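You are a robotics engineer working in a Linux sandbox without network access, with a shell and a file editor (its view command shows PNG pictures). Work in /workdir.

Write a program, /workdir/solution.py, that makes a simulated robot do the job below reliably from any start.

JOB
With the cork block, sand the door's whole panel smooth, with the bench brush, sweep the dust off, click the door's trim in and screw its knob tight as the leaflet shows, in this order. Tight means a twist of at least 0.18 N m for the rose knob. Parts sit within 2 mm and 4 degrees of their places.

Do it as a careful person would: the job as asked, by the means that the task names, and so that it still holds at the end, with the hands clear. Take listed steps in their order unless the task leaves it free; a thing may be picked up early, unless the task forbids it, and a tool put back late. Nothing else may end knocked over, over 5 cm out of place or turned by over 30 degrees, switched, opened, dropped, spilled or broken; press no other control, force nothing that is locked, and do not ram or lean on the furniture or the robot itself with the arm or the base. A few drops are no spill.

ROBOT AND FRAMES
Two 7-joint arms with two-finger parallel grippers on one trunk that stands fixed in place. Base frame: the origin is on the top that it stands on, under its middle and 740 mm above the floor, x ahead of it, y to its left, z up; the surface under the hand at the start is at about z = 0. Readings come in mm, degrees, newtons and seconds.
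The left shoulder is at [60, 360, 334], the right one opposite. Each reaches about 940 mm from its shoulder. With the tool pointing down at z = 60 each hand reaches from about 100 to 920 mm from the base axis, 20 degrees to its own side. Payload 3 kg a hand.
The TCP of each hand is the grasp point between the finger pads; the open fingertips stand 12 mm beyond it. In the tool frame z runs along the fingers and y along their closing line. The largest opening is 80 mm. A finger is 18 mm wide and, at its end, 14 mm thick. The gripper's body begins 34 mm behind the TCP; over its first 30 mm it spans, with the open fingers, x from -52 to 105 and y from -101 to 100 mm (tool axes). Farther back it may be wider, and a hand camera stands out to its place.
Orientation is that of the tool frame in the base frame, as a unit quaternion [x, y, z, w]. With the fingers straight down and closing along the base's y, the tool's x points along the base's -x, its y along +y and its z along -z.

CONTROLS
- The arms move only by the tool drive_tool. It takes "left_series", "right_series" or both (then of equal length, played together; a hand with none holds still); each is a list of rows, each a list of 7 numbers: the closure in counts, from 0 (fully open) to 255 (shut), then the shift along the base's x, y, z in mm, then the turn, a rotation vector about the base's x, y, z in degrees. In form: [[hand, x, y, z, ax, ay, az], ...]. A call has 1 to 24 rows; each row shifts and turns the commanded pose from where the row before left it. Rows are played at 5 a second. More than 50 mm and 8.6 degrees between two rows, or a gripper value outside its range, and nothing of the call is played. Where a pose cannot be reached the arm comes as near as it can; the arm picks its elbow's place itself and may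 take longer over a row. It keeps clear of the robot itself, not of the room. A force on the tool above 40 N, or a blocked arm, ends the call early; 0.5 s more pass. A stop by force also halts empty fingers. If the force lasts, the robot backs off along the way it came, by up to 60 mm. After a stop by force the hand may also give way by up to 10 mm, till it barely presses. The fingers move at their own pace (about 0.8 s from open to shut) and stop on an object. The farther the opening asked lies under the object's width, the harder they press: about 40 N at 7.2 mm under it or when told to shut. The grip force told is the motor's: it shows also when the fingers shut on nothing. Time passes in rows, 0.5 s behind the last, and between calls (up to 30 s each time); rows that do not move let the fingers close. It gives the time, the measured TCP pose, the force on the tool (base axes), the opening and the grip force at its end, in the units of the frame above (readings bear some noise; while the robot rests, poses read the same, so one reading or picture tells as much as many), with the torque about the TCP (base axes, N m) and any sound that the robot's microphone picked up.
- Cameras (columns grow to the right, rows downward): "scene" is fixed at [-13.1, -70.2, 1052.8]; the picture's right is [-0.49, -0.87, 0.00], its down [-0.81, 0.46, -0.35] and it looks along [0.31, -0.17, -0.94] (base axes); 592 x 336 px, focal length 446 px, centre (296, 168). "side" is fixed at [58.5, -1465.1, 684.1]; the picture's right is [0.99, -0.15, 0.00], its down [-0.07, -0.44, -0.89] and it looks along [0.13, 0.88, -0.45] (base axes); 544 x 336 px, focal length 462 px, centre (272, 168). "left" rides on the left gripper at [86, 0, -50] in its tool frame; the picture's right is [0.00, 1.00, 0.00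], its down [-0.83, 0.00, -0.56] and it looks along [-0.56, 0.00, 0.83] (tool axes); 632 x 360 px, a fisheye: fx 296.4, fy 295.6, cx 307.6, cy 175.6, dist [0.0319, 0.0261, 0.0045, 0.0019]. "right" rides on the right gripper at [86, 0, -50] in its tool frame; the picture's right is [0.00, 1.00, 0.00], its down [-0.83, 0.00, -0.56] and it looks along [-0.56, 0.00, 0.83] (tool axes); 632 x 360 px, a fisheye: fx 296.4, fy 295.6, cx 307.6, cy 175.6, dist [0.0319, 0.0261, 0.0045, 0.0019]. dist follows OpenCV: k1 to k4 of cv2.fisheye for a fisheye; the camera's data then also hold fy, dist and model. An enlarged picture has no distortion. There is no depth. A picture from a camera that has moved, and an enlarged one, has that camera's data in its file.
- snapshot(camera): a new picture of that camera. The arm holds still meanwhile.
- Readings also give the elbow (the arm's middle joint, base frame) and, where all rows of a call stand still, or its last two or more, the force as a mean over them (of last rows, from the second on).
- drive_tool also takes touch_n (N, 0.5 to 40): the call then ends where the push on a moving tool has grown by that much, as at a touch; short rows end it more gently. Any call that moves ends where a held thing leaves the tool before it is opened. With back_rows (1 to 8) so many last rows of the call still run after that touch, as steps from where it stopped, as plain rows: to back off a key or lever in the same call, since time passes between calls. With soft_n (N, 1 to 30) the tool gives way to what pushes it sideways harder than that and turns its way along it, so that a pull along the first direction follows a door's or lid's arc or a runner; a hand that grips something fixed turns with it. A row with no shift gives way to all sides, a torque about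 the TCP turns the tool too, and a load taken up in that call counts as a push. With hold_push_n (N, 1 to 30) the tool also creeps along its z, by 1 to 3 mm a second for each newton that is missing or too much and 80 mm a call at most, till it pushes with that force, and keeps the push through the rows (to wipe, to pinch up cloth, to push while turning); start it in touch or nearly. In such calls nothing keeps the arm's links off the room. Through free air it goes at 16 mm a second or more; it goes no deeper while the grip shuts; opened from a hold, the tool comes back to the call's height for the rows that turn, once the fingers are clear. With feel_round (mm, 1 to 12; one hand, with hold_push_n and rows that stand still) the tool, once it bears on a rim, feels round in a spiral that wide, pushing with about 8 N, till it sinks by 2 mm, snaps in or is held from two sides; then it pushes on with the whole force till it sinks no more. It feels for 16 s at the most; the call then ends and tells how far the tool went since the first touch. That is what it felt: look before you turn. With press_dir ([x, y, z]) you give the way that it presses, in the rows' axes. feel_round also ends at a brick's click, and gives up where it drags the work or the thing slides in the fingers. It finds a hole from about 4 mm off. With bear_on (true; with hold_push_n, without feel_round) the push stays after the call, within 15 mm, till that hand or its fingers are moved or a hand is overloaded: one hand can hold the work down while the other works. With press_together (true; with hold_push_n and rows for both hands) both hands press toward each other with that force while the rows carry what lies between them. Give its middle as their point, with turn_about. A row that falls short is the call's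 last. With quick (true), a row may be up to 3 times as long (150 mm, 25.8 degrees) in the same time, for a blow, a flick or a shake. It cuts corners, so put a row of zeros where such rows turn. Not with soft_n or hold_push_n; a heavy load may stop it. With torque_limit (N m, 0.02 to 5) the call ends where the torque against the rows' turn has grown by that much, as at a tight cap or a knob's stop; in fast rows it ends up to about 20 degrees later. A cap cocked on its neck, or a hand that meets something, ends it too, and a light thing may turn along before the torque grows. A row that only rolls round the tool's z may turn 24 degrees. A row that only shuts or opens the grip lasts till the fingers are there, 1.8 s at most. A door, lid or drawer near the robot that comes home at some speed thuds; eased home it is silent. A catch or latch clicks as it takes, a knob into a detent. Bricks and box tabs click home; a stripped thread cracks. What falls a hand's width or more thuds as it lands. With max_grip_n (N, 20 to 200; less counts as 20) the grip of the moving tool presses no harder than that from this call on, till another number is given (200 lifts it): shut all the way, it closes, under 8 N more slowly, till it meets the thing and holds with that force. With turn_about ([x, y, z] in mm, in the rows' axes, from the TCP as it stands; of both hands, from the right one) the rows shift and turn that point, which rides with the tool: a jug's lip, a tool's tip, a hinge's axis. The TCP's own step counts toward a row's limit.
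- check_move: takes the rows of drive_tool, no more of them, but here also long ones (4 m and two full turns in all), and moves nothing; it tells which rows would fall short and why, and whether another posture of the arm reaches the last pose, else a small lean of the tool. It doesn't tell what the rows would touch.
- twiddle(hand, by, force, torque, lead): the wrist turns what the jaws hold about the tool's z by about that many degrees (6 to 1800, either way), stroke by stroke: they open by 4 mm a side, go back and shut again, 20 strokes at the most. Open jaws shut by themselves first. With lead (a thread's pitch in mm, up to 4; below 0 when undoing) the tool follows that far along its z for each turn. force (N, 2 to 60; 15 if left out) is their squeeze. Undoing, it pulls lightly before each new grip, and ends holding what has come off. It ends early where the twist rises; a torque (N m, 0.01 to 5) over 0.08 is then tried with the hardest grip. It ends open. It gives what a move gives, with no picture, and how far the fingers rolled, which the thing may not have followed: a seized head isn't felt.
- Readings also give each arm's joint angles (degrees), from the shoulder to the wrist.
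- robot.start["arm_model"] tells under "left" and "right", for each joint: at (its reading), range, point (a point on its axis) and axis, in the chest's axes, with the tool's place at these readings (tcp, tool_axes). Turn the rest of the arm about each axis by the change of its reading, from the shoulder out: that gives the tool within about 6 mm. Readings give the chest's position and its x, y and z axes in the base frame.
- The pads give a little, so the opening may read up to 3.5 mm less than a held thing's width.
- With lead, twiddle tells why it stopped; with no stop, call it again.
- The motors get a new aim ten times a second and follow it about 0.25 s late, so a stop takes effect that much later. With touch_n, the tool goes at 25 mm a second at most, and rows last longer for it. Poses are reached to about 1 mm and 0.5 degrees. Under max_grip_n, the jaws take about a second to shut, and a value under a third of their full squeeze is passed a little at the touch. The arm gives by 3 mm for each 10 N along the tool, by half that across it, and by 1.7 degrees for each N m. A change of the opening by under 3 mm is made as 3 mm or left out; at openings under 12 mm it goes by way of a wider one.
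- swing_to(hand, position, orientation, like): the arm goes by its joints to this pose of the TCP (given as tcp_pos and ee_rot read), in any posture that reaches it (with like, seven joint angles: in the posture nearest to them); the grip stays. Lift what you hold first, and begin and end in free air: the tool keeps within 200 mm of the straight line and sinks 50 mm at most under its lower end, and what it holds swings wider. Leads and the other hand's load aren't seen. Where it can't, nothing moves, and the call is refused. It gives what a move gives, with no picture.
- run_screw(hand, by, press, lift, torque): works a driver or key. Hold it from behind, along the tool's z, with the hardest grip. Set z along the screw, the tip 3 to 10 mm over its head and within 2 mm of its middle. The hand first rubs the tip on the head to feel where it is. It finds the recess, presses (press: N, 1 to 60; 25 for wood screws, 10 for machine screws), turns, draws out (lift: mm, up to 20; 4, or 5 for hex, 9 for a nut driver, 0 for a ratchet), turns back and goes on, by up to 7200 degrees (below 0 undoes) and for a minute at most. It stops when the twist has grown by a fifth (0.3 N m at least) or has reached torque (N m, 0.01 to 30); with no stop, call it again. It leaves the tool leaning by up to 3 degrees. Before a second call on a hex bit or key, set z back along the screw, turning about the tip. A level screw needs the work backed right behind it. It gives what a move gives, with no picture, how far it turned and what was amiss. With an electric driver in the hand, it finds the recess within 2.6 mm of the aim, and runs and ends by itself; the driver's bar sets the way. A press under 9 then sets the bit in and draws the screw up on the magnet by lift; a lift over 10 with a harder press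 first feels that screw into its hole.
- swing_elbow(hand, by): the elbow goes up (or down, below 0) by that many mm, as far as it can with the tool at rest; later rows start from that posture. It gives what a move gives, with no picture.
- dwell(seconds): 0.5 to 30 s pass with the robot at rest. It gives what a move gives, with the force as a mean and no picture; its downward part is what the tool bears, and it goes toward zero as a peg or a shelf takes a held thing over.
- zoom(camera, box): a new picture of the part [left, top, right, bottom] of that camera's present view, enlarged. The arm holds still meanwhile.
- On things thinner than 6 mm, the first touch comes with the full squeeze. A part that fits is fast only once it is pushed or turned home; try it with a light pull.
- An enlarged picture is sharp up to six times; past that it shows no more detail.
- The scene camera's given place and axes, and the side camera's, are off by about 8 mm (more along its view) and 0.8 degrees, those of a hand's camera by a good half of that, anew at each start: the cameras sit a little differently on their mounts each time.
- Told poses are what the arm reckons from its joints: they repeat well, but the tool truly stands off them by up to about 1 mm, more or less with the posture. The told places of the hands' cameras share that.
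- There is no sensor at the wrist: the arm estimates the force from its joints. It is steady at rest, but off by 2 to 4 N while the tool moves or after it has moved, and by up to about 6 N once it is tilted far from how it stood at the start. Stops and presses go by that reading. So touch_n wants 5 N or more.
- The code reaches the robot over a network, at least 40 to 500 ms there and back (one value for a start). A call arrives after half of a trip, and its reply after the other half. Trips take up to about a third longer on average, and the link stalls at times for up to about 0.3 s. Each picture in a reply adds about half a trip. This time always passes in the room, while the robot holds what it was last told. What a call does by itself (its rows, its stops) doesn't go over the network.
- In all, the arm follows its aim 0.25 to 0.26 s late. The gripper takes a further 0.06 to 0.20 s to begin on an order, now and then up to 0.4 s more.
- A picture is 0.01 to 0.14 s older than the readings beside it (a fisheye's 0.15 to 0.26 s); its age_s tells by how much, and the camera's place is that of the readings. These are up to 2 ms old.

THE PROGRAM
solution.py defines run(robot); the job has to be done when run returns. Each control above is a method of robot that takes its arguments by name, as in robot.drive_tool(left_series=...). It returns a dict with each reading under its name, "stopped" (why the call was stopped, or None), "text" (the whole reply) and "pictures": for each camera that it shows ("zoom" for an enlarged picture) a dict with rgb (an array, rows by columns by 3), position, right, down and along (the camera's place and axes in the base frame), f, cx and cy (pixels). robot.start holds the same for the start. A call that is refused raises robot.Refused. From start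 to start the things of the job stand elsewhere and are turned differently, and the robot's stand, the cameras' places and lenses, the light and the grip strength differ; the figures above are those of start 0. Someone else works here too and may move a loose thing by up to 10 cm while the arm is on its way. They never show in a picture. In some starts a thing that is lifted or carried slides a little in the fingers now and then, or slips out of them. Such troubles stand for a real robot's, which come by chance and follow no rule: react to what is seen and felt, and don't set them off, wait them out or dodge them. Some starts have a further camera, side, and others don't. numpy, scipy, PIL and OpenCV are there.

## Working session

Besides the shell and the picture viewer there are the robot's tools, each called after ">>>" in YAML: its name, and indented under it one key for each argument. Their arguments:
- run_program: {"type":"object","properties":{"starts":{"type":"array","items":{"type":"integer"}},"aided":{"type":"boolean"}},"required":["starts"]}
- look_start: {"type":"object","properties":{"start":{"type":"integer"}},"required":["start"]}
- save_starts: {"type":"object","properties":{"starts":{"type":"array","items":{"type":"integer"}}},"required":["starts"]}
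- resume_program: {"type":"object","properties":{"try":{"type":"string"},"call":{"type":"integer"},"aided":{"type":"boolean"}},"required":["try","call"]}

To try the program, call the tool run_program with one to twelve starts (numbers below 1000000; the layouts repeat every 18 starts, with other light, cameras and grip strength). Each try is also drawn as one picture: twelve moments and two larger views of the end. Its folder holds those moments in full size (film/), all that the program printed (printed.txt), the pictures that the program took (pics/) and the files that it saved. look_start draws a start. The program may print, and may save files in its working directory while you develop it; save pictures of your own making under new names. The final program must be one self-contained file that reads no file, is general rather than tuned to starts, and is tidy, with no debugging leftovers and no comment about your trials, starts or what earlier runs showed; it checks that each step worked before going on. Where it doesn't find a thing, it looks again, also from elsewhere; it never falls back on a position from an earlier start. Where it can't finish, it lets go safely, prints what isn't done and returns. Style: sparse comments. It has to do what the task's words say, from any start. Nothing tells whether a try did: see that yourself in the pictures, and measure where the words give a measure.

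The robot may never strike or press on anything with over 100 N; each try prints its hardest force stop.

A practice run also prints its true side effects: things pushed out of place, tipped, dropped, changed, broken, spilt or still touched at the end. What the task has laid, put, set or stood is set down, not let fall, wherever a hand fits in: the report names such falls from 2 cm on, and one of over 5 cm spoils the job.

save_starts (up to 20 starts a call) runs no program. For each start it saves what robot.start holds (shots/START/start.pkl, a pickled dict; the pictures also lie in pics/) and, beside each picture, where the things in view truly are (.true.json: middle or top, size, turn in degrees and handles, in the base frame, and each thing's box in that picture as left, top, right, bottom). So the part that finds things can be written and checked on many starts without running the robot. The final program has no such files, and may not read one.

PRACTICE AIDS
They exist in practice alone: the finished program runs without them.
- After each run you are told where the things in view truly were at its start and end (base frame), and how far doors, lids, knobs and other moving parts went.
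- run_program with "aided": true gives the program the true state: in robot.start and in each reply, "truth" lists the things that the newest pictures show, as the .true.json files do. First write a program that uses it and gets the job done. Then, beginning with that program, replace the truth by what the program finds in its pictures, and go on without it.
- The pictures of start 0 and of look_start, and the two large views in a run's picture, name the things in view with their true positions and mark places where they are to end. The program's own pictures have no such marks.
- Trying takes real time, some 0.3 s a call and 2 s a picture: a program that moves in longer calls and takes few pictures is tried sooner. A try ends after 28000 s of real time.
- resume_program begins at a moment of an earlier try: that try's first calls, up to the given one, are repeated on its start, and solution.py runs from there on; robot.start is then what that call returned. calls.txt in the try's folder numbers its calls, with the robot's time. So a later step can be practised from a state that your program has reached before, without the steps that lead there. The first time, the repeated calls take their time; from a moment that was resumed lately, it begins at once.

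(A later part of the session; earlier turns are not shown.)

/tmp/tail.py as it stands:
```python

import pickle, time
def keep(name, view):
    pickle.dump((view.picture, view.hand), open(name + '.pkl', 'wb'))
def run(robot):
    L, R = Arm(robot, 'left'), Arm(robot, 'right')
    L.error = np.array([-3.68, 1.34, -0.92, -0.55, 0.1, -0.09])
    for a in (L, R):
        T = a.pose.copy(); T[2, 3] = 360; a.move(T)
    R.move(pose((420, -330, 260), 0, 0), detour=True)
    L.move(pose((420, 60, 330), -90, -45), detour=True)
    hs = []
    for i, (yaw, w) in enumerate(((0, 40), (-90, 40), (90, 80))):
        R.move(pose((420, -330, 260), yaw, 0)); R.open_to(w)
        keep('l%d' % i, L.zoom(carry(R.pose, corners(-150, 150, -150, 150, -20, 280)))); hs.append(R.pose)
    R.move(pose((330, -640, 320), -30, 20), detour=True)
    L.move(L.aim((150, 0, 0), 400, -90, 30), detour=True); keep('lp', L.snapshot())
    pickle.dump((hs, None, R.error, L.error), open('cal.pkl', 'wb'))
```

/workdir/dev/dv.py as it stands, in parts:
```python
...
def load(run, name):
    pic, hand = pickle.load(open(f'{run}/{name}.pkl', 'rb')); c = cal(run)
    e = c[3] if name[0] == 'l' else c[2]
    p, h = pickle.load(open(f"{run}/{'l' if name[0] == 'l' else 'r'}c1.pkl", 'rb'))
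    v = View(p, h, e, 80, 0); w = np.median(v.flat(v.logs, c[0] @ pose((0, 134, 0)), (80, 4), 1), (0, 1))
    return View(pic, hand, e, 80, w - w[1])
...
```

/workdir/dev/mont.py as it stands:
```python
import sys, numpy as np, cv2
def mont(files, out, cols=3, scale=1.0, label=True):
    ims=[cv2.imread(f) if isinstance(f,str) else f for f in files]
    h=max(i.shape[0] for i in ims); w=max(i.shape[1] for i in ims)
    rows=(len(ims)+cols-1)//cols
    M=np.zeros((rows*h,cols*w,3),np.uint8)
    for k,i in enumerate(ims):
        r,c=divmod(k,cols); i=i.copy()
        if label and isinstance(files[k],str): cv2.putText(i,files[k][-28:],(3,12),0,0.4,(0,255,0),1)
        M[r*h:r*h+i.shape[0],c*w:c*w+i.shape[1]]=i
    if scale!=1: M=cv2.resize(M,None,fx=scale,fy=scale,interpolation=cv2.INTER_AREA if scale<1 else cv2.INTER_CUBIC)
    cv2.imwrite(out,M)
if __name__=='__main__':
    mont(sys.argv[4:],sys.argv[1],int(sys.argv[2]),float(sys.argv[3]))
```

```bash
cd /workdir; cat src/c_arm.py src/d_things.py
```

```text
class Arm:
    def __init__(self, robot, side):
        self.robot, self.side = robot, side
        self.shoulder = np.add(robot.start['arm_model'][side]['point'][1], robot.start['chest position'])
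        outward = np.sign(self.shoulder[1])
        self.rest = pose((self.shoulder[0] + 280, self.shoulder[1] + 260 * outward, HIGH), 30 * outward, 20)
        self.error, self.white = np.zeros(6), np.zeros(3)
        self.closure, self.load, self.heard = 0, None, ''
        self.read(robot.start)

    def read(self, reply):
        self.reply = reply
        self.pose = pose(reply[self.side + '_tcp_pos'])
        self.pose[:3, :3] = Rot.from_quat(reply[self.side + '_ee_rot']).as_matrix() @ FLIP
        self.width = reply[self.side + '_grip_width']
        self.heard += str(reply.get('heard', ''))
        return reply

    def bearing(self, p):
        return np.degrees(np.arctan2(p[1] - self.shoulder[1], p[0] - self.shoulder[0]))

    def stretch(self, T):
        """Distance from shoulder to wrist with the elbow up, and the hand's twist off the arm's plane."""
        x, y, z = (carry(T, (0, 0, 207)) - self.shoulder) @ T[:3, :3]
        return np.hypot(np.hypot(x, y) - 88, z), np.degrees(np.arctan2(y, x))

    def strain(self, T):
        distance, twist = self.stretch(T)
        return max(FOLDED - distance, 0) / 2 + max(distance - STRETCHED, 0) * 2 + max(abs(twist) - 100, 0) + abs(twist) / 40

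    def unfolded(self, T):
        """The pose, pushed away from the shoulder as far as the elbow needs."""
        outward = pose(carry(pose(yaw=self.bearing(T[:3, 3])), (2, 0, 0)))
        while self.stretch(T)[0] < FOLDED:
            T = outward @ T
        return T

    def path(self, start, target, step=40, detour=False):
        """Poses on the straight way to a target; with detour, bowed round the space too near the shoulder."""
        ends = np.array([[*T[:3, 3], *angles(T)] for T in (start, target)])
        for end in ends:
            end[3] = self.bearing(end) + wrap(end[3] - self.bearing(end))
        change = ends[1] - ends[0]
        count = int(max(norm(change[:3]) / step, norm(change[3:]) / 7.5)) + 1
        poses = [nudge(v) for v in np.linspace(*ends, count + 1)[1:-1]]
        return [self.unfolded(T) if detour else T for T in poses] + [target]

    def play(self, rows, **options):
        """Play rows; tells whether one of the options ended them, and fails on any other stop."""
        series = [[self.closure, *map(float, row)] for row in rows]
        for i in range(0, len(series), 24):
            stopped = self.read(self.robot.drive_tool(**{self.side + '_series': series[i:i + 24]}, **options))['stopped']
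            if self.load and self.width < self.load.width - 5:
                kind, self.load = self.load.kind, None
                raise Failed(f'the {kind} slipped out of the fingers')
            if stopped and not options:
                raise Failed(stopped)
            if stopped:
                return True
        return False

    def follow(self, poses, **options):
        rows = []
        for a, b in zip([self.pose] + poses, poses):
            row = np.r_[b[:3, 3] - a[:3, 3], Rot.from_matrix(b[:3, :3] @ a[:3, :3].T).as_rotvec(degrees=True)]
            parts = int(max(norm(row[:3]) / 49, norm(row[3:]) / 8.5)) + 1
            rows += [row / parts] * parts
        return self.play(rows + [np.zeros(6)], **options)

    def move(self, target, step=40, detour=False, **options):
        return self.follow(self.path(self.pose, target, step, detour), **options)

    def settle(self, target, points, tolerance):
        """Hop down onto a pose until these points of the hand stand there; the joints stick in small side steps."""
        for _ in range(8):
            self.follow([raised(target, 7), raised(target, 7), raised(target, 3), target])
            if norm((carry(self.pose, points) - carry(target, points))[:, :2], axis=1).max() < tolerance:
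                return

    def press(self, force, count, **options):
        return self.play(np.zeros((count, 6)), hold_push_n=force, press_dir=[0, 0, -1], **options)

    def open_to(self, width, **options):
        self.load = None
        self.closure = int(np.clip(255 * (1 - width / 80), 0, 255))
        self.play([np.zeros(6)], **options)

    def aim(self, point, distance, yaw, pitch):
        """The hand's pose from which its camera looks at a point."""
        T = pose(yaw=yaw, pitch=pitch)
        T[:3, 3] = point - carry(T @ MOUNT, (0, 0, distance))
        return self.unfolded(T)

    def snapshot(self):
        return View(self.robot.snapshot(camera=self.side)['pictures'][self.side], self.pose, self.error, self.width, self.white)

    def zoom(self, points):
        """An enlarged picture that takes in these points."""
        lens = self.robot.start['pictures'][self.side]
        view = View(lens, self.pose, self.error, self.width, self.white)
        view.frame = self.pose @ MOUNT @ nudge(self.error)
        uv = view.project(points)
        size = np.array(lens['rgb'].shape[1::-1])
        half = np.clip(np.ptp(uv, axis=0).max() / 2, 50, size.min() / 2)
        middle = np.clip((uv.min(0) + uv.max(0)) / 2, half, size - half)
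        reply = self.robot.zoom(camera=self.side, box=[int(v) for v in (*(middle - half), *(middle + half))])
        return View(reply['pictures']['zoom'], self.pose, self.error, self.width, self.white)


def box_lines(size, eye):
    """The outline of a box as seen from a point in its own frame."""
    limits = np.array([block(size).min(0), block(size).max(0)])
    facing = np.array([eye < limits[0], eye > limits[1]])
    rows = []
    for k, a, b in product(range(3), (0, 1), (0, 1)):
        i, j = (k + 1) % 3, (k + 2) % 3
        if facing[a, i] != facing[b, j]:
            for s in np.linspace(limits[0, k] + 1.5, limits[1, k] - 1.5, min(int(size[k] / 1.5), 40)):
                point, outward = np.zeros(3), np.zeros(3)
                point[[k, i, j]] = s, limits[a, i], limits[b, j]
                outward[[i, j]] = 2 * a - 1, 2 * b - 1
                rows.append((point, np.eye(3)[k], outward))
    return tuple(np.array(rows).transpose(1, 0, 2))


def arc_lines(radius, z, degrees):
    outward = np.array([pose(yaw=a)[:3, 0] for a in degrees])
    return outward * radius + (0, 0, z), np.cross((0, 0, 1), outward), outward


def blobs(mask, least):
    """Masks of the connected patches of at least so many pixels."""
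    clean = cv2.morphologyEx(mask.astype(np.uint8), cv2.MORPH_OPEN, np.ones((3, 3)))
    count, labels, stats, _ = cv2.connectedComponentsWithStats(cv2.morphologyEx(clean, cv2.MORPH_CLOSE, np.ones((3, 3))))
    return [labels == i for i in range(1, count) if stats[i, cv2.CC_STAT_AREA] >= least]


def pixels(mask):
    return np.argwhere(mask)[:, ::-1].astype(float)


def pixel_size(view, z):
    return (view.eye[2] - z) / view.picture['f']


def footprint(view, mask, z):
    """Pose, length and width of the smallest rectangle round a patch."""
    middle, sides, yaw = cv2.minAreaRect(view.ground(pixels(mask), z)[:, :2].astype(np.float32))
    return pose((*middle, z), wrap(yaw + 90 * (sides[1] > sides[0]), 180)), max(sides), min(sides)


def fit_trim(view, mask, floor):
    """The trim that best explains a gold patch lying at this height, if any does."""
    rough, length, width = footprint(view, mask, floor + 6)
    image = -view.gold * cv2.dilate(mask.astype(np.uint8), np.ones((7, 7)))
    best = (0.8, None)
    for kind in TRIM:
        size = SIZE[kind]
        if -5 < length - size[0] < 28 and -5 < width - size[1] < 28:
            T, _ = fit_pose(view, product([image], (8, 6, 2 + 4 * pixel_size(view, floor))), partial(box_lines, size),
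                            raised(rough, -6), (20, 20, 1e-3, 40, 1e-3, 1e-3))
            covered = view.cover(carry(T, block(size))) & ~view.hidden
            overlap = (covered & mask).sum() / (covered | mask).sum()
            if overlap > best[0]:
                best = (overlap, Thing(kind, pose(T[:3, 3], wrap(angles(T)[0], 90 if kind == 'rose' else 180))))
    return best[1]


def find_tool(view, kind, floor, centre, half):
    """The cork block by its grain, the brush by the colour of its back."""
    scale = 1 / pixel_size(view, floor)
    yellow = cv2.GaussianBlur(view.yellow, (0, 0), 1.5 * scale)
    if kind == 'brush':
        likeness = np.exp(-((yellow - 0.13) / 0.055) ** 2)
    else:
        grey = np.log(view.rgb.astype(np.float32).mean(2) + 4)
        grain = abs(cv2.GaussianBlur(grey, (0, 0), 0.7 * scale) - cv2.GaussianBlur(grey, (0, 0), 1.8 * scale))
        grain = cv2.medianBlur(np.clip(grain * 5000, 0, 255).astype(np.uint8), 2 * int(5 * scale) + 1)
        likeness = np.clip((grain - np.median(grain)) / 30, 0, 1) * np.exp(-((yellow - 0.05) / 0.1) ** 4)
    image = (likeness * (view.warm > 0.35) * ~view.hidden).astype(np.float32)
    length, width, height = SIZE[kind]
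    T = pose((*centre[:2], floor + height - 3))
    for reach, step, yaws in ((half, 3, range(-90, 90, 6)), (80, 1, range(-5, 6))):
        top = np.pad(np.ones((round(width / step), round(length / step)), np.float32), 12 // step)
        score, T = match(view, image, np.where(top, 1 / top.sum(), -1 / (1 - top).sum()), T, reach, step, yaws, cv2.TM_CCORR)
    return score, Thing(kind, raised(T, 3 - height))


def find_knob(view, floor):
    """The knob standing in its holder, by the middle of its pink head."""
    foot = floor + SIZE['holder'][2] - STUD_LENGTH
    pink = (view.yellow < -0.17) & (view.warm > 0.1) & ~view.hidden
    for mask in blobs(pink, 300 / pixel_size(view, floor) ** 2):
        middle = view.ground(pixels(mask).mean(0), foot + HEAD_HEIGHT)[0]
        if 26 < footprint(view, mask, foot + HEAD_HEIGHT)[2] < 44:
            return [Thing('knob', pose((*middle[:2], foot)))]
    return []


def find_leaflets(view, door):
    """Points on the leaflets, which lean back from where their paper meets the bench."""
    frame, step = pose((*view.eye[:2], door[2, 3] - DOOR_HEIGHT)), 4
    paper = (view.warm < 0.2) & (abs(view.yellow) < 0.12) & ~view.cover(carry(door, corners(*DOOR, 0, 0)), 5)
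    bench = (view.warm > 0.25) & (cv2.GaussianBlur(view.yellow, (0, 0), 2) < np.median(view.yellow) + 0.04) & ~view.hidden
    paper, bench = (view.flat(mask.astype(np.float32), frame, (400, 400), step) for mask in (paper, bench))
    middle = len(paper) // 2
    feet = []
    for row in range(len(paper)):
        for column in middle + np.flatnonzero(paper[row, middle:] > 0.5):
            if paper[row, column:column + 15].sum() > 7:
                if bench[row, column - 5:column].sum() > 2:
                    feet.append((column - middle, row - middle, 0))
                break
    feet = np.reshape(feet, (-1, 3))
    straight = (abs(feet[:, None] - feet[None]) <= (1, 3, 0)).all(2).sum(1) >= 4
    return (carry(frame, feet[straight] * step)[:, None] + np.outer(np.arange(0, 266, 12), (0.51, 0, 1))).reshape(-1, 3)


def find_clutter(view, floor):
    """Points on whatever else differs from the bench; a long patch counts as a post at its near end."""
    bench = np.maximum(cv2.medianBlur(np.clip(view.warm * 100, 0, 255).astype(np.uint8), 101) / 100, np.median(view.warm))
    gold = view.gold > 0.38
    points = [view.ground(pixels(mask)[::7], floor + 14) for mask in blobs(gold & ~view.hidden, 100)]
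    for mask in blobs((view.warm > bench + 0.3) & ~gold & ~view.hidden, 300):
        shadow = view.ground(pixels(mask), floor) - view.eye
        outward = pose(yaw=np.degrees(np.arctan2(*shadow.mean(0)[1::-1])))
        (near, left, _), (far, right, _) = np.percentile(shadow @ outward[:3, :3], (0, 100), axis=0)
        radius = min(right - left, far - near, 30) / 2
        height = (view.eye[2] - floor) * max(1 - (near + radius) / max(far - radius, 1), 0) + 10
        post = grid(near + np.linspace(0, 2 * radius, 5), (left + right) / 2 * near / far + np.linspace(-radius, radius, 5),
                    np.arange(0, height, 10))
        points.append(carry(outward, post) + (*view.eye[:2], floor))
    return np.concatenate(points + [np.zeros((0, 3))])
```

```bash
cd /workdir; cat src/e_scene.py src/f_job.py; cat dev/tail.py; cat dev/dv.py
```

```text
def surface(T, box, gap=5):
    """Points on the top and the sides of a box."""
    points = grid(*[np.linspace(low, high, int((high - low) / gap) + 2) for low, high in np.reshape(box, (3, 2))])
    return carry(T, points[(points == box[1::2]).any(1) | (points == box[::2])[:, :2].any(1)])


def clearance(T, boxes, points):
    """Distance from the nearest point to the boxes of a frame; below zero where a point lies inside one."""
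    limits = np.reshape(boxes, (-1, 3, 2))
    local = carry(inv(T), points)
    local = local[((local > limits.min((0, 2)) - 12) & (local < limits.max((0, 2)) + 12)).all(1)].T[:, None]
    out = np.maximum(limits[..., 0].T[..., None] - local, local - limits[..., 1].T[..., None])
    return (norm(np.maximum(out, 0), axis=0) + np.minimum(out.max(0), 0)).min(initial=12)


def crowding(T, width, points):
    return max(10 - clearance(T, HAND_BOXES + finger_boxes(width), points), 0) ** 2 / 4


class Scene:
    """The door, what has been fitted to it, and what the last survey showed round it."""

    def __init__(self, door, shoulders):
        self.door, self.floor = door, door[2, 3] - DOOR_HEIGHT
        turn, z = grid(np.radians(np.arange(-120, 121, 7)), np.arange(0, 450, 15)).T
        column = np.c_[np.where(z < 250, 103, 125)[:, None] * np.c_[np.cos(turn), np.sin(turn)], z]
        self.columns = [column + shoulder * (1, 1, 0) for shoulder in shoulders]
        self.fitted, self.things, self.leaflets = [], [], {}
        self.clutter = np.zeros((0, 3))

    def over_door(self, p):
        x, y, _ = carry(inv(self.door), p)
        return DOOR[0] < x < DOOR[1] and DOOR[2] < y < DOOR[3]

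    def hide(self, view, things, grow):
        for thing in things:
            view.hidden |= view.cover(carry(thing.pose, corners(*box_of(thing.kind))), grow)

    def find(self, view, kinds, centre, half):
        """The loose things of these kinds that a view shows."""
        self.hide(view, self.fitted, 3)
        things = find_knob(view, self.floor) if 'knob' in kinds else []
        for kind in set(kinds) & set(TOOLS):
            score, thing = find_tool(view, kind, self.floor, centre, half)
            things += [thing] * (score > 0.45)
        if set(kinds) & set(TRIM):
            for mask in blobs((view.gold > 0.38) & ~view.hidden, 500 / pixel_size(view, self.floor) ** 2):
                on_door = self.over_door(view.ground(pixels(mask).mean(0), self.door[2, 3] + 6)[0])
                things.append(fit_trim(view, mask, self.floor + DOOR_HEIGHT * on_door))
        return [thing for thing in things if thing and thing.kind in kinds]

    def update(self, view, spot):
        self.leaflets[spot] = find_leaflets(view, self.door)
        self.things = self.find(view, SIZE, view.eye, 400)
        self.things += [Thing('holder', pose((*thing.pose[:2, 3], self.floor))) for thing in self.things if thing.kind == 'knob']
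        self.hide(view, self.things, 5)
        view.hidden |= view.cover(carry(self.door, np.concatenate([corners(*box) for box in JIG])), 5)
        self.clutter = find_clutter(view, self.floor)

    def obstacles(self, but=None):
        points = [surface(self.door, box, 8) for box in JIG] + [self.clutter, *self.leaflets.values(), *self.columns]
        points += [surface(thing.pose, box_of(thing.kind)) for thing in self.things + self.fitted if thing is not but]
        return np.concatenate(points)

    def free_places(self, kind, near):
        """Clear spots of the bench beside the door, round a point."""
        points, reach = self.obstacles(), SIZE[kind][0] / 2 + 35
        side = np.sign(near[1] - self.door[1, 3])
        spots = grid(self.door[0, 3] + np.arange(-100, 101, 25), self.door[1, 3] + side * np.arange(230, 381, 25), [self.floor])
        return [pose(p) for p in spots if clearance(pose(p), [(-reach, reach, -50, 50, 0, 60)], points) > 0][::2]


# For each kind: how high over its underside the fingertips end, how the hand may be turned and shifted on it.
GRIPS = {'rose': (4, (0, 90, 180, 270), (0,)),
         'long strip': (4, (0, 180), (-15, -30, 0)),
         'short strip': (4, (0, 180), (0, -15, 15, -30, 30)),
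         'plate': (3.5, (0, 90, 180, 270), (0,)),
         'cork block': (14, (0, 180), (0,)),
         'brush': (27, (0, 180), (0,)),
         'knob': (29, range(0, 360, 30), (0,))}

Grip = namedtuple('Grip', 'kind hand width opening')
Plan = namedtuple('Plan', 'cost arm thing grip place')
PITCHES, AWKWARD, WORST = (20, 10, 28, 0, 35), 30, 90


def grips(kind, pitches):
    """Ways to hold a thing, each with its cost; a grip gives the hand's pose in the thing's frame."""
    tips, yaws, shifts = GRIPS[kind]
    for yaw, shift, pitch, gap in product(yaws, shifts, pitches, (9, 5)):
        hand = pose(yaw=yaw) @ pose((shift, 0, 0), 0, pitch)
        hand[2, 3] = tips - carry(hand, corners(-9, 9, 0, 0, -FINGERTIP, 0))[:, 2].min()
        width = SIZE[kind][yaw % 180 == 0]
        cost = abs(pitch - 17) / 10 + 3 * (pitch > 30) + abs(shift - shifts[0]) / 10 + (gap < 9) + (width > 60)
        yield cost, Grip(kind, hand, width, min(width + 2 * gap, 80))


def best_plan(scene, arms, kind, places, pitches):
    """The easiest way to take a thing of this kind to one of some places; the first place is preferred."""
    best = Plan(WORST, None, None, None, None)
    for thing in [thing for thing in scene.things if thing.kind == kind]:
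        obstacles = scene.obstacles(but=thing)
        for (arm, change), (cost, grip) in product(arms.items(), list(grips(kind, pitches))):
            pick = thing.pose @ grip.hand
            cost += change + max(arm.strain(raised(pick, dz)) for dz in (0, CLOSE_UP))
            if cost < best.cost:
                cost += max(crowding(raised(pick, dz), width, obstacles) for dz, width in ((0, grip.opening), (50, 80), (CLOSE_UP, 80)))
            for k, place in enumerate(places if cost < best.cost else []):
                put = place @ grip.hand
                total = cost + 8 * (k > 0) + max(arm.strain(raised(put, dz)) for dz in (0, 40))
                if total < best.cost:
                    total += crowding(raised(put, 8), grip.width + 8, obstacles)
                if total < best.cost:
                    best = Plan(total, arm, thing, grip, place)
    return best


class Job:
    def __init__(self, robot):
        self.robot = robot
        self.left, self.right = Arm(robot, 'left'), Arm(robot, 'right')
        self.arm, self.scene, self.origin = self.right, None, None
        self.last_seen = {}

    # Getting about

    def use(self, arm):
        if arm is not self.arm:
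            self.travel(self.arm.rest)
            self.arm = arm
        return arm

    def travel(self, target):
        """Go to a pose by the lowest of a few routes that keeps clear of everything."""
        arm = self.arm
        points = self.scene.obstacles() if self.scene else np.zeros((0, 3))
        hang = arm.load.hand[2, 3] if arm.load else FINGERTIP
        lane = self.scene.door[0, 3] if self.scene else target[0, 3]
        best = (-np.inf, None)
        for level, by_lane in product((60, 85, 130, HIGH - FINGERTIP), (False, True)):
            z = max(level + hang, arm.pose[2, 3], target[2, 3])
            start, end = (raised(T, z - T[2, 3]) for T in (arm.pose, target))
            stops = [start, end]
            if by_lane:
                stops[1:1] = [arm.unfolded(pose((min(lane - T[0, 3], 0), 0, 0)) @ T) for T in stops]
            across = [T for a, b in zip(stops, stops[1:]) for T in arm.path(a, b, 30, detour=True)]
            room = min(min(clearance(T, HAND_BOXES + finger_boxes(arm.width), points),
                           clearance(T @ inv(arm.load.hand), [box_of(arm.load.kind)], points) if arm.load else 12) for T in across)
            if room > best[0] + 1:
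                best = (room, arm.path(arm.pose, start, 25) + across + arm.path(end, target, 25))
            if room > 11:
                break
        arm.follow(best[1])

    def back_off(self):
        """After a mishap: put down what is held, and rise clear."""
        arm = self.arm
        if arm.load:
            arm.move(raised(arm.pose, 30), 10)
            self.set_down(self.origin)
        arm.open_to(min(arm.width + 10, 80))
        arm.move(raised(arm.pose, max(130 - arm.pose[2, 3], 0)), 20)

    def attempt(self, step, tries=6):
        for _ in range(tries):
            try:
                step()
                return True
            except (Failed, self.robot.Refused) as trouble:
                print('Trouble:', trouble)
            try:
                self.back_off()
            except (Failed, self.robot.Refused) as trouble:
                print('Trouble in backing off:', trouble)
        return False

    # Looking

    def calibrate(self, arm, door, middle, stations, firmness):
        self.use(arm).open_to(80)
        views = []
        for yaw, pitch, distance in stations:
            target = arm.aim(carry(door, (0, middle, 0)), distance, yaw, pitch)
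            arm.move(target, detour=True)
            views.append(arm.zoom(carry(door, corners(-95, 95, -182, 132, 0, 0))))
        arm.move(raised(arm.pose, HIGH - arm.pose[2, 3]))
        door, arm.error = calibrate(views, door, firmness)
        white = np.median(views[0].flat(views[0].logs, door @ pose((0, 134, 0)), (80, 4), 1), (0, 1))
        arm.white = arm.white + white - white[1]
        return door

    def find_door(self):
        for arm in (self.left, self.right):
            arm.move(raised(arm.pose, HIGH - arm.pose[2, 3]))
        for arm in (self.left, self.right):
            arm.move(arm.rest, detour=True)
        arm = self.arm = self.right
        for y in (-330, -60, -560):
            arm.move(arm.unfolded(pose((400, y, HIGH), 0, 25)), detour=True)
            view = arm.snapshot()
            score, door = match(view, view.blue, door_template(3), pose((*view.eye[:2], DOOR_HEIGHT)), 420, 3, range(0, 360, 4))
            if score > 0.65:
                break
        else:
            raise Failed('the door was not seen')
        stations = ((0, 30, 300), (0, 0, 330), (70, 10, 330), (60, 35, 280), (-70, 10, 330), (-60, 35, 280))
        door = self.calibrate(arm, door, -25, stations, 0.01)
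        scene = Scene(door, [self.left.shoulder, self.right.shoulder])
        arm.move(pose((door[0, 3] + 80, door[1, 3], HIGH), 0, 10), detour=True)
        scene.leaflets['door'] = find_leaflets(arm.snapshot(), door)
        self.calibrate(self.left, door, 20, ((-10, 30, 280), (-30, 10, 330), (-110, 0, 300), (-70, 10, 250)), 1)
        self.scene = scene

    def survey(self, spot):
        """Look straight down on the bench from high over a spot given from the door."""
        below = np.array([*self.scene.door[:2, 3] + spot, self.scene.floor])
        target = self.arm.aim(below, 480, 0, 34)
        if self.arm.strain(target) > 10:
            target = self.use(self.left if self.arm is self.right else self.right).aim(below, 480, 0, 34)
        self.travel(target)
        self.arm.open_to(80)
        self.scene.update(self.arm.zoom(below + corners(-400, 400, -400, 400, 0, 0)), spot)
        self.last_seen.update({thing.kind: spot for thing in self.scene.things})

    def choose(self, kind, places, pitches):
        """Look for a thing, from one spot after another, until there is a way to take it."""
        arms = {self.left: 3, self.right: 3, self.arm: 0}
        for spot in dict.fromkeys([self.last_seen.get(kind, SPOTS[0]), *SPOTS]):
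            self.survey(spot)
            plan = best_plan(self.scene, arms, kind, places, pitches)
            if plan.cost > AWKWARD and kind in TRIM:
                aside = best_plan(self.scene, arms, kind, self.scene.free_places(kind, self.arm.pose[:3, 3]), (*pitches, -10, -20))
                if aside.cost + 10 < plan.cost:
                    self.set_down(self.take(aside).place)
                    self.survey(spot)
                    plan = best_plan(self.scene, arms, kind, places, pitches)
            if plan.arm:
                return plan
        raise Failed(f'no {kind} was seen that can be taken')

    # Taking and putting down

    def take(self, plan):
        """Look closely at the planned thing and grip it; gives the plan with the grip as it came out."""
        arm, thing, grip = self.use(plan.arm), plan.thing, plan.grip
        self.scene.things = [other for other in self.scene.things if other is not thing]
        arm.open_to(80)
        self.travel(raised(thing.pose @ grip.hand, CLOSE_UP))
        margin = np.array(SIZE[thing.kind]) + (60, 60, 0)
        view = arm.zoom(carry(thing.pose, block(margin)))
        near = [found.pose for found in self.scene.find(view, [thing.kind], thing.pose[:3, 3], 100)
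                if norm(found.pose[:3, 3] - thing.pose[:3, 3]) < 12]
        if not near:
            raise Failed(f'the {thing.kind} is no longer where it was seen')
        yaw = angles(thing.pose)[0]
        self.origin = pose(near[0][:3, 3], yaw + wrap(angles(near[0])[0] - yaw, 90))
        pick = self.origin @ grip.hand
        arm.open_to(grip.opening)
        above = SIZE[thing.kind][2] + 14 - GRIPS[thing.kind][0]
        arm.move(raised(pick, above + 7), 25)
        arm.settle(raised(pick, above), np.zeros((1, 3)), 0.5)
        if arm.move(pick, 5, touch_n=14):
            raise Failed(f'the fingers met something on their way to the {thing.kind}')
        arm.open_to(0, max_grip_n=200)
        if not -4.5 < arm.width - grip.width < 2:
            raise Failed(f'the fingers did not close on the {thing.kind}')
        x, _, z = carry(inv(pick), arm.pose[:3, 3])
        arm.load = grip._replace(hand=grip.hand @ pose((x, 0, z)), width=arm.width)
        arm.move(raised(arm.pose, 25), 10)
        return plan._replace(grip=arm.load)

    def set_down(self, place):
        arm, grip = self.arm, self.arm.load
        self.travel(raised(place @ grip.hand, 20))
        arm.move(raised(place @ grip.hand, 8), 6)
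        arm.move(raised(place @ grip.hand, -6), 1, touch_n=6)
        arm.open_to(grip.opening)
        arm.move(raised(arm.pose, 60), 15)

    # Sanding and sweeping

    def panel_marks(self):
        """Pictures of the panel's marks."""
        arm = self.use(self.right)
        self.travel(arm.aim(self.scene.door[:3, 3], 260, 0, 30))
        arm.open_to(80)
        view = arm.zoom(carry(self.scene.door, corners(-60, 60, -100, 100, 0, 0)))
        return view

    def rub(self, kind, force, strokes):
        """Press a tool on the panel and draw it to and fro along these lines; then put it back."""
        door = self.scene.door
        plan = self.take(self.choose(kind, [door], PITCHES))
        arm, hand = self.arm, plan.grip.hand
        stops = [door @ pose((x, y, 0)) @ hand for x, y in strokes]
        self.travel(raised(stops[0], 20))
        arm.move(raised(stops[0], 8), 6)
        arm.move(raised(stops[0], -8), 1, touch_n=6)
        arm.press(force, 4)
        height = arm.pose[2, 3] - stops[0][2, 3]
        for i in range(1, len(stops), 2):
            line = [raised(T, arm.pose[2, 3] - T[2, 3]) for T in stops[i:i + 2]]
            way = [T for a, b in zip([arm.pose] + line, line) for T in arm.path(a, b, 25)]
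            if arm.follow(way, hold_push_n=force, press_dir=[0, 0, -1]):
                raise Failed(f'the {kind} caught on something')
        arm.move(raised(arm.pose, 25), 10)
        self.set_down(self.origin)

    def sand(self):
        self.rub('cork block', 12, [(0, 0)] + [(x, y) for x in (10, -10, 10, -10, 0) * 2 for y in (80, -80)]
                 + [(x, y) for y in (-72, 72) for x in (-14, 14) * 5])
        self.panel_marks()

    def sweep(self):
        self.rub('brush', 7, [(0, 80)] + [(x, y) for x in (8, -8) for y in (-95, 95)])
        self.panel_marks()

    # Trim

    def sight(self, mouth):
        """Measure the held part and its pocket in one picture; gives the hand's pose with the part in the mouth."""
        arm, scene = self.arm, self.scene
        size = SIZE[arm.load.kind]
        part = arm.pose @ inv(arm.load.hand)
        view = arm.zoom(np.r_[carry(part, block(size)), carry(mouth, block(np.add(size, (50, 50, -size[2]))))])
        scene.hide(view, scene.fitted, 4)
        stages = [(-view.gold, 7), (-view.gold, 4), (view.blue, 2), (view.blue, 1.2), (view.blue, 0.8)]
        part, seen = fit_pose(view, stages, partial(box_lines, size), part, (2, 0.5, 3, 0.7, 1, 0.3))
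        if agreement(seen) < 0.3:
            raise Failed(f'the {arm.load.kind} sits askew in the fingers')
        scene.hide(view, scene.fitted + [Thing(arm.load.kind, part)], 6)
        empty = [pocket for pocket in POCKETS if not any(norm(thing.pose[:2, 3] - (scene.door @ seat(pocket))[:2, 3]) < 5 for thing in scene.fitted)]
        lines = place_lines(inv(mouth) @ scene.door, join([pocket_lines(pocket, 3) for pocket in empty]))
        mouth, seen = fit_pose(view, product([view.blue], (3, 2, 1.2, 0.8)), lambda _: lines, mouth, (2, 2, 0.3, 0.2, 0.05, 0.05))
        arm.load = arm.load._replace(hand=inv(part) @ view.hand)
        return mouth

    def insert(self, mouth):
        arm = self.arm
        kind = arm.load.kind
        inward = np.sign(carry(inv(mouth), self.scene.door[:3, 3])[1])
        self.travel(mouth @ pose((0, 22 * inward * ('strip' in kind), 30)) @ arm.load.hand)
        mouth = self.sight(mouth)
        target = mouth @ arm.load.hand
        arm.move(raised(target, 14), 15)
        arm.settle(raised(target, 3), carry(inv(arm.load.hand), block(SIZE[kind])), 0.3)
        arm.press(8, 6)
        if arm.pose[2, 3] > target[2, 3] - 1.8:
            arm.press(9, 3, feel_round=3)
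        if arm.pose[2, 3] > target[2, 3] - 1.8:
            raise Failed(f'the {kind} did not go into its pocket')
        return mouth

    def click(self, kind, mouth, grip):
        """Press a part that lies in its pocket home with the shut fingertips."""
        arm = self.arm
        arm.open_to(grip.width + 10)
        arm.move(raised(arm.pose, 28), 10)
        arm.open_to(0)
        hand = pose((0, 0, 0), *angles(mouth @ grip.hand))
        tip = carry(hand, (9 * np.sign(angles(hand)[1].round()), 0, -FINGERTIP))
        top = carry(mouth, (0, 0, box_of(kind)[5] - POCKET_DEPTH))
        arm.heard = ''
        arm.move(pose(top - tip + (0, 0, 10)) @ hand, 15)
        arm.move(pose(top - tip + (0, 0, 3.5)) @ hand, 4)
        for force in (10, 20, 28):
            arm.press(force, 6)
            if 'snap' in arm.heard:
                break
        proud = (arm.pose[:3, 3] + tip - top)[2]
        arm.move(raised(arm.pose, 30), 10)
        if not ('snap' in arm.heard or kind == 'plate' and proud < 2):
            raise Failed(f'the {kind} did not click in')

    def fit(self, pocket):
        kind = pocket[0]
        mouths = [self.scene.door @ seat(pocket) @ pose(yaw=yaw) for yaw in range(0, 360, 90 if kind == 'rose' else 180)]
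        plan = self.take(self.choose(kind, mouths, PITCHES))
        mouth = self.insert(plan.place)
        self.click(kind, mouth, self.arm.load)
        self.scene.fitted.append(Thing(kind, raised(plan.place, -POCKET_DEPTH)))


SPOTS = [(65, -310), (65, 320), (65, 0), (-10, 250), (130, 360), (-10, -360), (130, -260)]


def run(robot):
    job = Job(robot)
    steps = [('finding the door', job.find_door), ('sanding the panel', job.sand), ('sweeping the dust off', job.sweep)]
    steps += [(f'clicking in a {pocket[0]}', partial(job.fit, pocket)) for pocket in POCKETS]
    while steps and job.attempt(steps[0][1]):
        steps.pop(0)
    job.attempt(lambda: job.travel(job.arm.rest), 2)
    print('Not done: ' + '; '.join(name for name, _ in steps) if steps else 'The job is done.')


# ---- development hooks (not part of the final program)
import pickle as _pk
np.set_printoptions(precision=2, suppress=True, linewidth=200)
_n = [0]
def _keep(tag, view, *extra):
    _n[0] += 1
    _pk.dump((view.picture, view.hand, view._args, extra), open('%03d_%s.pkl' % (_n[0], tag), 'wb'))
_vi = View.__init__
def _vinit(self, picture, hand, error, width, white):
    _vi(self, picture, hand, error, width, white); self._args = (error, width, white)
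View.__init__ = _vinit
_z = Arm.zoom
def _zoom(self, points):
    import sys
    v = _z(self, points); f = sys._getframe(1); job = f.f_locals.get('self')
    _keep(f.f_code.co_name, v, self.side, tuple(self.load) if self.load else None, job.scene.door if getattr(job, 'scene', None) else None,
          [tuple(t) for t in job.scene.fitted] if getattr(job, 'scene', None) else None, f.f_locals.get('mouth'))
    return v
Arm.zoom = _zoom
def _st(a):
    r = a.reply; s = a.side
    return '%s t%.0f p%s a%s F%s w%.1f q%s' % (s[0], r['clock'], a.pose[:3, 3].round(1), angles(a.pose).round(1), np.round(r[s + '_contact_force']).astype(int), a.width, np.round(r[s + '_joint angles']).astype(int))
_calls = [0]
_rd = Arm.read
def _read(self, reply):
    o = _rd(self, reply)
    if reply.get('stopped') and 'touch' not in reply['stopped']: print('   STOP', reply['stopped'][:230], _st(self))
    ex = [l for l in reply.get('text', '').split('\n') if l and not l.startswith(('left_', 'right_', 'clock', 'chest', 'stops so', 'stopped'))]
    if ex and reply is not self.robot.start: print('   note', str(ex)[:260])
    return o
Arm.read = _read
def _wrap(cls, name, show):
    f = getattr(cls, name)
    def g(self, *a, **k):
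        r = f(self, *a, **k); show(self, r, *a, **k); return r
    setattr(cls, name, g)
_wrap(Job, 'choose', lambda j, p, *a: print('plan', p.thing.kind, p.arm.side, 'cost %.0f' % p.cost, 'at', p.thing.pose[:3, 3].round(), '%.0f' % angles(p.thing.pose)[0], 'grip', p.grip.hand[:3, 3].round(), angles(p.grip.hand)[:2].round(), p.grip.opening, 'to', p.place[:2, 3].round(), '%.0f' % angles(p.place)[0]))
_wrap(Job, 'take', lambda j, p, *a: print('  took, close-up shift', (j.origin[:3, 3] - p.thing.pose[:3, 3]).round(1), _st(j.arm)))
_wrap(Job, 'set_down', lambda j, r, *a: print('  set down', _st(j.arm)))
_wrap(Job, 'find_door', lambda j, r: print('door', j.scene.door[:3, 3], angles(j.scene.door), j.right.error, j.left.error))
_wrap(Arm, 'press', lambda a, r, f, n, **k: print('    press', f, k or '', _st(a), a.heard))
_wrap(Arm, 'settle', lambda a, r, T, pts, tol: tol < 0.4 and print('    settle miss', (a.pose[:3, 3] - T[:3, 3]).round(2), (angles(a.pose) - angles(T)).round(2), 'z %.1f' % T[2, 3]))
_sg = Job.sight
def _sight(self, mouth):
    h = self.arm.load.hand; m = _sg(self, mouth); d = h @ inv(self.arm.load.hand); e = inv(mouth) @ m
    print('    sight part', d[:3, 3], angles(d), 'mouth', e[:3, 3], angles(e)); return m
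Job.sight = _sight
_fl = Arm.follow
def _follow(self, poses, **o):
    r = _fl(self, poses, **o)
    if not o and norm(self.pose[:3, 3] - poses[-1][:3, 3]) > 4: print('   SHORT', poses[-1][:3, 3].round(), angles(poses[-1]).round(), _st(self))
    return r
Arm.follow = _follow
import sys, glob, pickle, json
import numpy as np, cv2
sys.path.insert(0, '/workdir/dev')
from mont import mont
exec(''.join(open(f).read() for f in sorted(glob.glob('/workdir/src/[a-y]_*.py'))))
np.set_printoptions(precision=2, suppress=True, linewidth=170)
RUNS = ['runs/017_start0', 'runs/017_start7'] + ['runs/018_start%d' % i for i in (2, 4, 8, 9, 12, 13, 16, 5)]
def cal(run): return pickle.load(open(run + '/cal.pkl', 'rb'))
def load(run, name):
    pic, hand = pickle.load(open(f'{run}/{name}.pkl', 'rb')); c = cal(run)
    e = c[3] if name[0] == 'l' else c[2]
    p, h = pickle.load(open(f"{run}/{'l' if name[0] == 'l' else 'r'}c1.pkl", 'rb'))
    v = View(p, h, e, 80, 0); w = np.median(v.flat(v.logs, c[0] @ pose((0, 134, 0)), (80, 4), 1), (0, 1))
    return View(pic, hand, e, 80, w - w[1])
def truth(n):
    seen = {}
    for f in glob.glob(f'/workdir/shots/{n % 18}/pics/*.true.json'):
        d = json.load(open(f)); d = d if isinstance(d, list) else d.get('things', d)
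        for t in d: seen[(t['name'], tuple(t['centre']))] = t
    return list(seen.values())
def bgr(v): return v.rgb[..., ::-1].copy()
def kept(f):
    pic, hand, (error, width, white), extra = pickle.load(open(glob.glob(f)[0], 'rb'))
    return View(pic, hand, error, width, white), extra
```

View /workdir/start0/pics/000_scene.png

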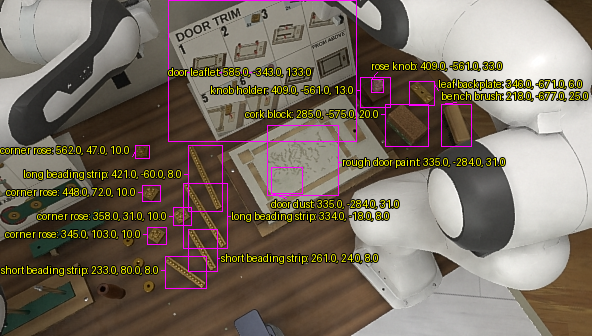

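```bash
cd /workdir; ls runs/020_start0 | head -80; ls runs/020_start0/film; cat shots/0/pics/000_scene.true.json | python3 -c "
import json,sys
d=json.load(sys.stdin); d=d if isinstance(d,list) else d.get('things',d)
for t in d: print({k:v for k,v in t.items() if k!='box'})"
```

```text
001_calibrate.pkl
002_calibrate.pkl
003_calibrate.pkl
004_calibrate.pkl
005_calibrate.pkl
006_calibrate.pkl
007_calibrate.pkl
008_calibrate.pkl
009_calibrate.pkl
010_calibrate.pkl
011_survey.pkl
012_take.pkl
013_survey.pkl
014_take.pkl
015_panel_marks.pkl
016_survey.pkl
017_take.pkl
018_panel_marks.pkl
019_survey.pkl
020_survey.pkl
021_take.pkl
022_sight.pkl
023_survey.pkl
024_take.pkl
025_sight.pkl
026_survey.pkl
027_take.pkl
028_sight.pkl
029_survey.pkl
030_take.pkl
031_sight.pkl
032_survey.pkl
033_take.pkl
034_sight.pkl
035_survey.pkl
036_take.pkl
037_sight.pkl
038_survey.pkl
039_take.pkl
040_sight.pkl
041_survey.pkl
042_survey.pkl
043_survey.pkl
044_take.pkl
045_sight.pkl
046_survey.pkl
047_take.pkl
048_sight.pkl
049_survey.pkl
050_survey.pkl
051_survey.pkl
052_take.pkl
053_sight.pkl
054_survey.pkl
055_take.pkl
056_sight.pkl
057_survey.pkl
058_take.pkl
059_sight.pkl
calls.txt
film
film.png
pics
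printed.txt
solution.py
00_0s.png
01_41s.png
02_81s.png
03_106s.png
04_150s.png
05_218s.png
06_308s.png
07_429s.png
08_595s.png
09_695s.png
10_813s.png
11_952s.png
{'name': 'cork block', 'centre': [285.0, -575.0, 20.0], 'size': [96.0, 54.0, 40.0], 'yaw': 10.0, 'tilt': 0, 'foot_top_z': [0.0, 40.0]}
{'name': 'rough door paint', 'centre': [335.0, -284.0, 31.0], 'size': [180.0, 105.0, 1.0], 'yaw': -90.0, 'tilt': 0, 'foot_top_z': [30.0, 31.0]}
{'name': 'bench brush', 'centre': [218.0, -677.0, 25.0], 'size': [104.0, 36.0, 50.0], 'yaw': -18.0, 'tilt': 0, 'foot_top_z': [0.0, 50.0]}
{'name': 'door dust', 'centre': [335.0, -284.0, 31.0], 'size': [180.0, 105.0, 1.0], 'yaw': -90.0, 'tilt': 0, 'foot_top_z': [30.0, 31.0]}
{'name': 'leaf backplate', 'centre': [346.0, -671.0, 6.0], 'size': [28.0, 66.0, 11.0], 'yaw': -82.0, 'tilt': 0, 'foot_top_z': [0.0, 11.0]}
{'name': 'corner rose', 'centre': [345.0, 103.0, 10.0], 'size': [30.0, 30.0, 20.0], 'yaw': -61.0, 'tilt': 0, 'foot_top_z': [0.0, 20.0]}
{'name': 'corner rose', 'centre': [358.0, 31.0, 10.0], 'size': [30.0, 30.0, 20.0], 'yaw': -85.0, 'tilt': 0, 'foot_top_z': [0.0, 20.0]}
{'name': 'corner rose', 'centre': [562.0, 47.0, 10.0], 'size': [30.0, 30.0, 20.0], 'yaw': -117.0, 'tilt': 0, 'foot_top_z': [0.0, 20.0]}
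{'name': 'corner rose', 'centre': [448.0, 72.0, 10.0], 'size': [30.0, 30.0, 20.0], 'yaw': -59.0, 'tilt': 0, 'foot_top_z': [0.0, 20.0]}
{'name': 'long beading strip', 'centre': [421.0, -60.0, 8.0], 'size': [184.0, 14.0, 16.0], 'yaw': -3.0, 'tilt': 0, 'foot_top_z': [0.0, 16.0]}
{'name': 'long beading strip', 'centre': [334.0, -18.0, 8.0], 'size': [184.0, 14.0, 16.0], 'yaw': 4.0, 'tilt': 0, 'foot_top_z': [0.0, 16.0]}
{'name': 'short beading strip', 'centre': [261.0, 24.0, 8.0], 'size': [14.0, 108.0, 16.0], 'yaw': -86.0, 'tilt': 0, 'foot_top_z': [0.0, 16.0]}
{'name': 'short beading strip', 'centre': [233.0, 80.0, 8.0], 'size': [14.0, 108.0, 16.0], 'yaw': -64.0, 'tilt': 0, 'foot_top_z': [0.0, 16.0]}
{'name': 'rose knob', 'centre': [409.0, -561.0, 33.0], 'size': [31.0, 31.0, 50.0], 'yaw': -90.0, 'tilt': 0, 'foot_top_z': [8.0, 58.0]}
{'name': 'door leaflet', 'centre': [585.0, -343.0, 133.0], 'size': [420.0, 193.0, 265.0], 'yaw': -92.0, 'tilt': 0, 'foot_top_z': [0.0, 265.0]}
{'name': 'knob holder', 'centre': [409.0, -561.0, 13.0], 'size': [56.0, 56.0, 26.0], 'yaw': -90.0, 'tilt': 0, 'foot_top_z': [0.0, 26.0]}
```

```bash
cd /workdir; ls runs/002_start0 runs/002_start0/pics runs/003_start0/pics pics | head -80
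```

```text
pics:

runs/002_start0:
calls.txt
door.json
door.png
doorz.json
doorz.png
film
film.png
leaf.json
leaf.png
leafz0.json
leafz0.png
leafz1.json
leafz1.png
leafz2.json
leafz2.png
leafz3.json
leafz3.png
parts.json
parts.png
pics
printed.txt
solution.py
tools.json
tools.png

runs/002_start0/pics:
000_left.json
000_left.png
000_right.json
000_right.png
000_scene.json
000_scene.png
000_side.json
000_side.png
003_right.json
003_right.png
004_zoom.json
004_zoom.png
005_zoom.json
005_zoom.png
006_zoom.json
006_zoom.png
007_zoom.json
007_zoom.png
010_right.json
010_right.png
011_zoom.json
011_zoom.png
013_right.json
013_right.png
016_right.json
016_right.png

runs/003_start0/pics:
000_left.json
000_left.png
000_right.json
000_right.png
000_scene.json
000_scene.png
000_side.json
000_side.png
006_zoom.json
006_zoom.png
009_zoom.json
009_zoom.png
013_zoom.json
013_zoom.png
016_zoom.json
016_zoom.png
020_zoom.json
020_zoom.png
023_zoom.json
023_zoom.png
027_zoom.json
027_zoom.png
030_zoom.json
```

```bash
cd /workdir; python3 -c "
import cv2,numpy as np
ims=[cv2.imread('runs/002_start0/leafz%d.png'%i) for i in range(4)]
print([i.shape for i in ims])
h=min(i.shape[0] for i in ims); w=min(i.shape[1] for i in ims)
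ims=[i[:h,:w] for i in ims]
m=np.vstack([np.hstack(ims[:2]),np.hstack(ims[2:])]); print(m.shape)
cv2.imwrite('dev/m1.png',cv2.resize(m,None,fx=1300/m.shape[1],fy=1300/m.shape[1],interpolation=cv2.INTER_AREA))"
```

```text
[(632, 632, 3), (632, 632, 3), (632, 632, 3), (632, 632, 3)]
(1264, 1264, 3)
```

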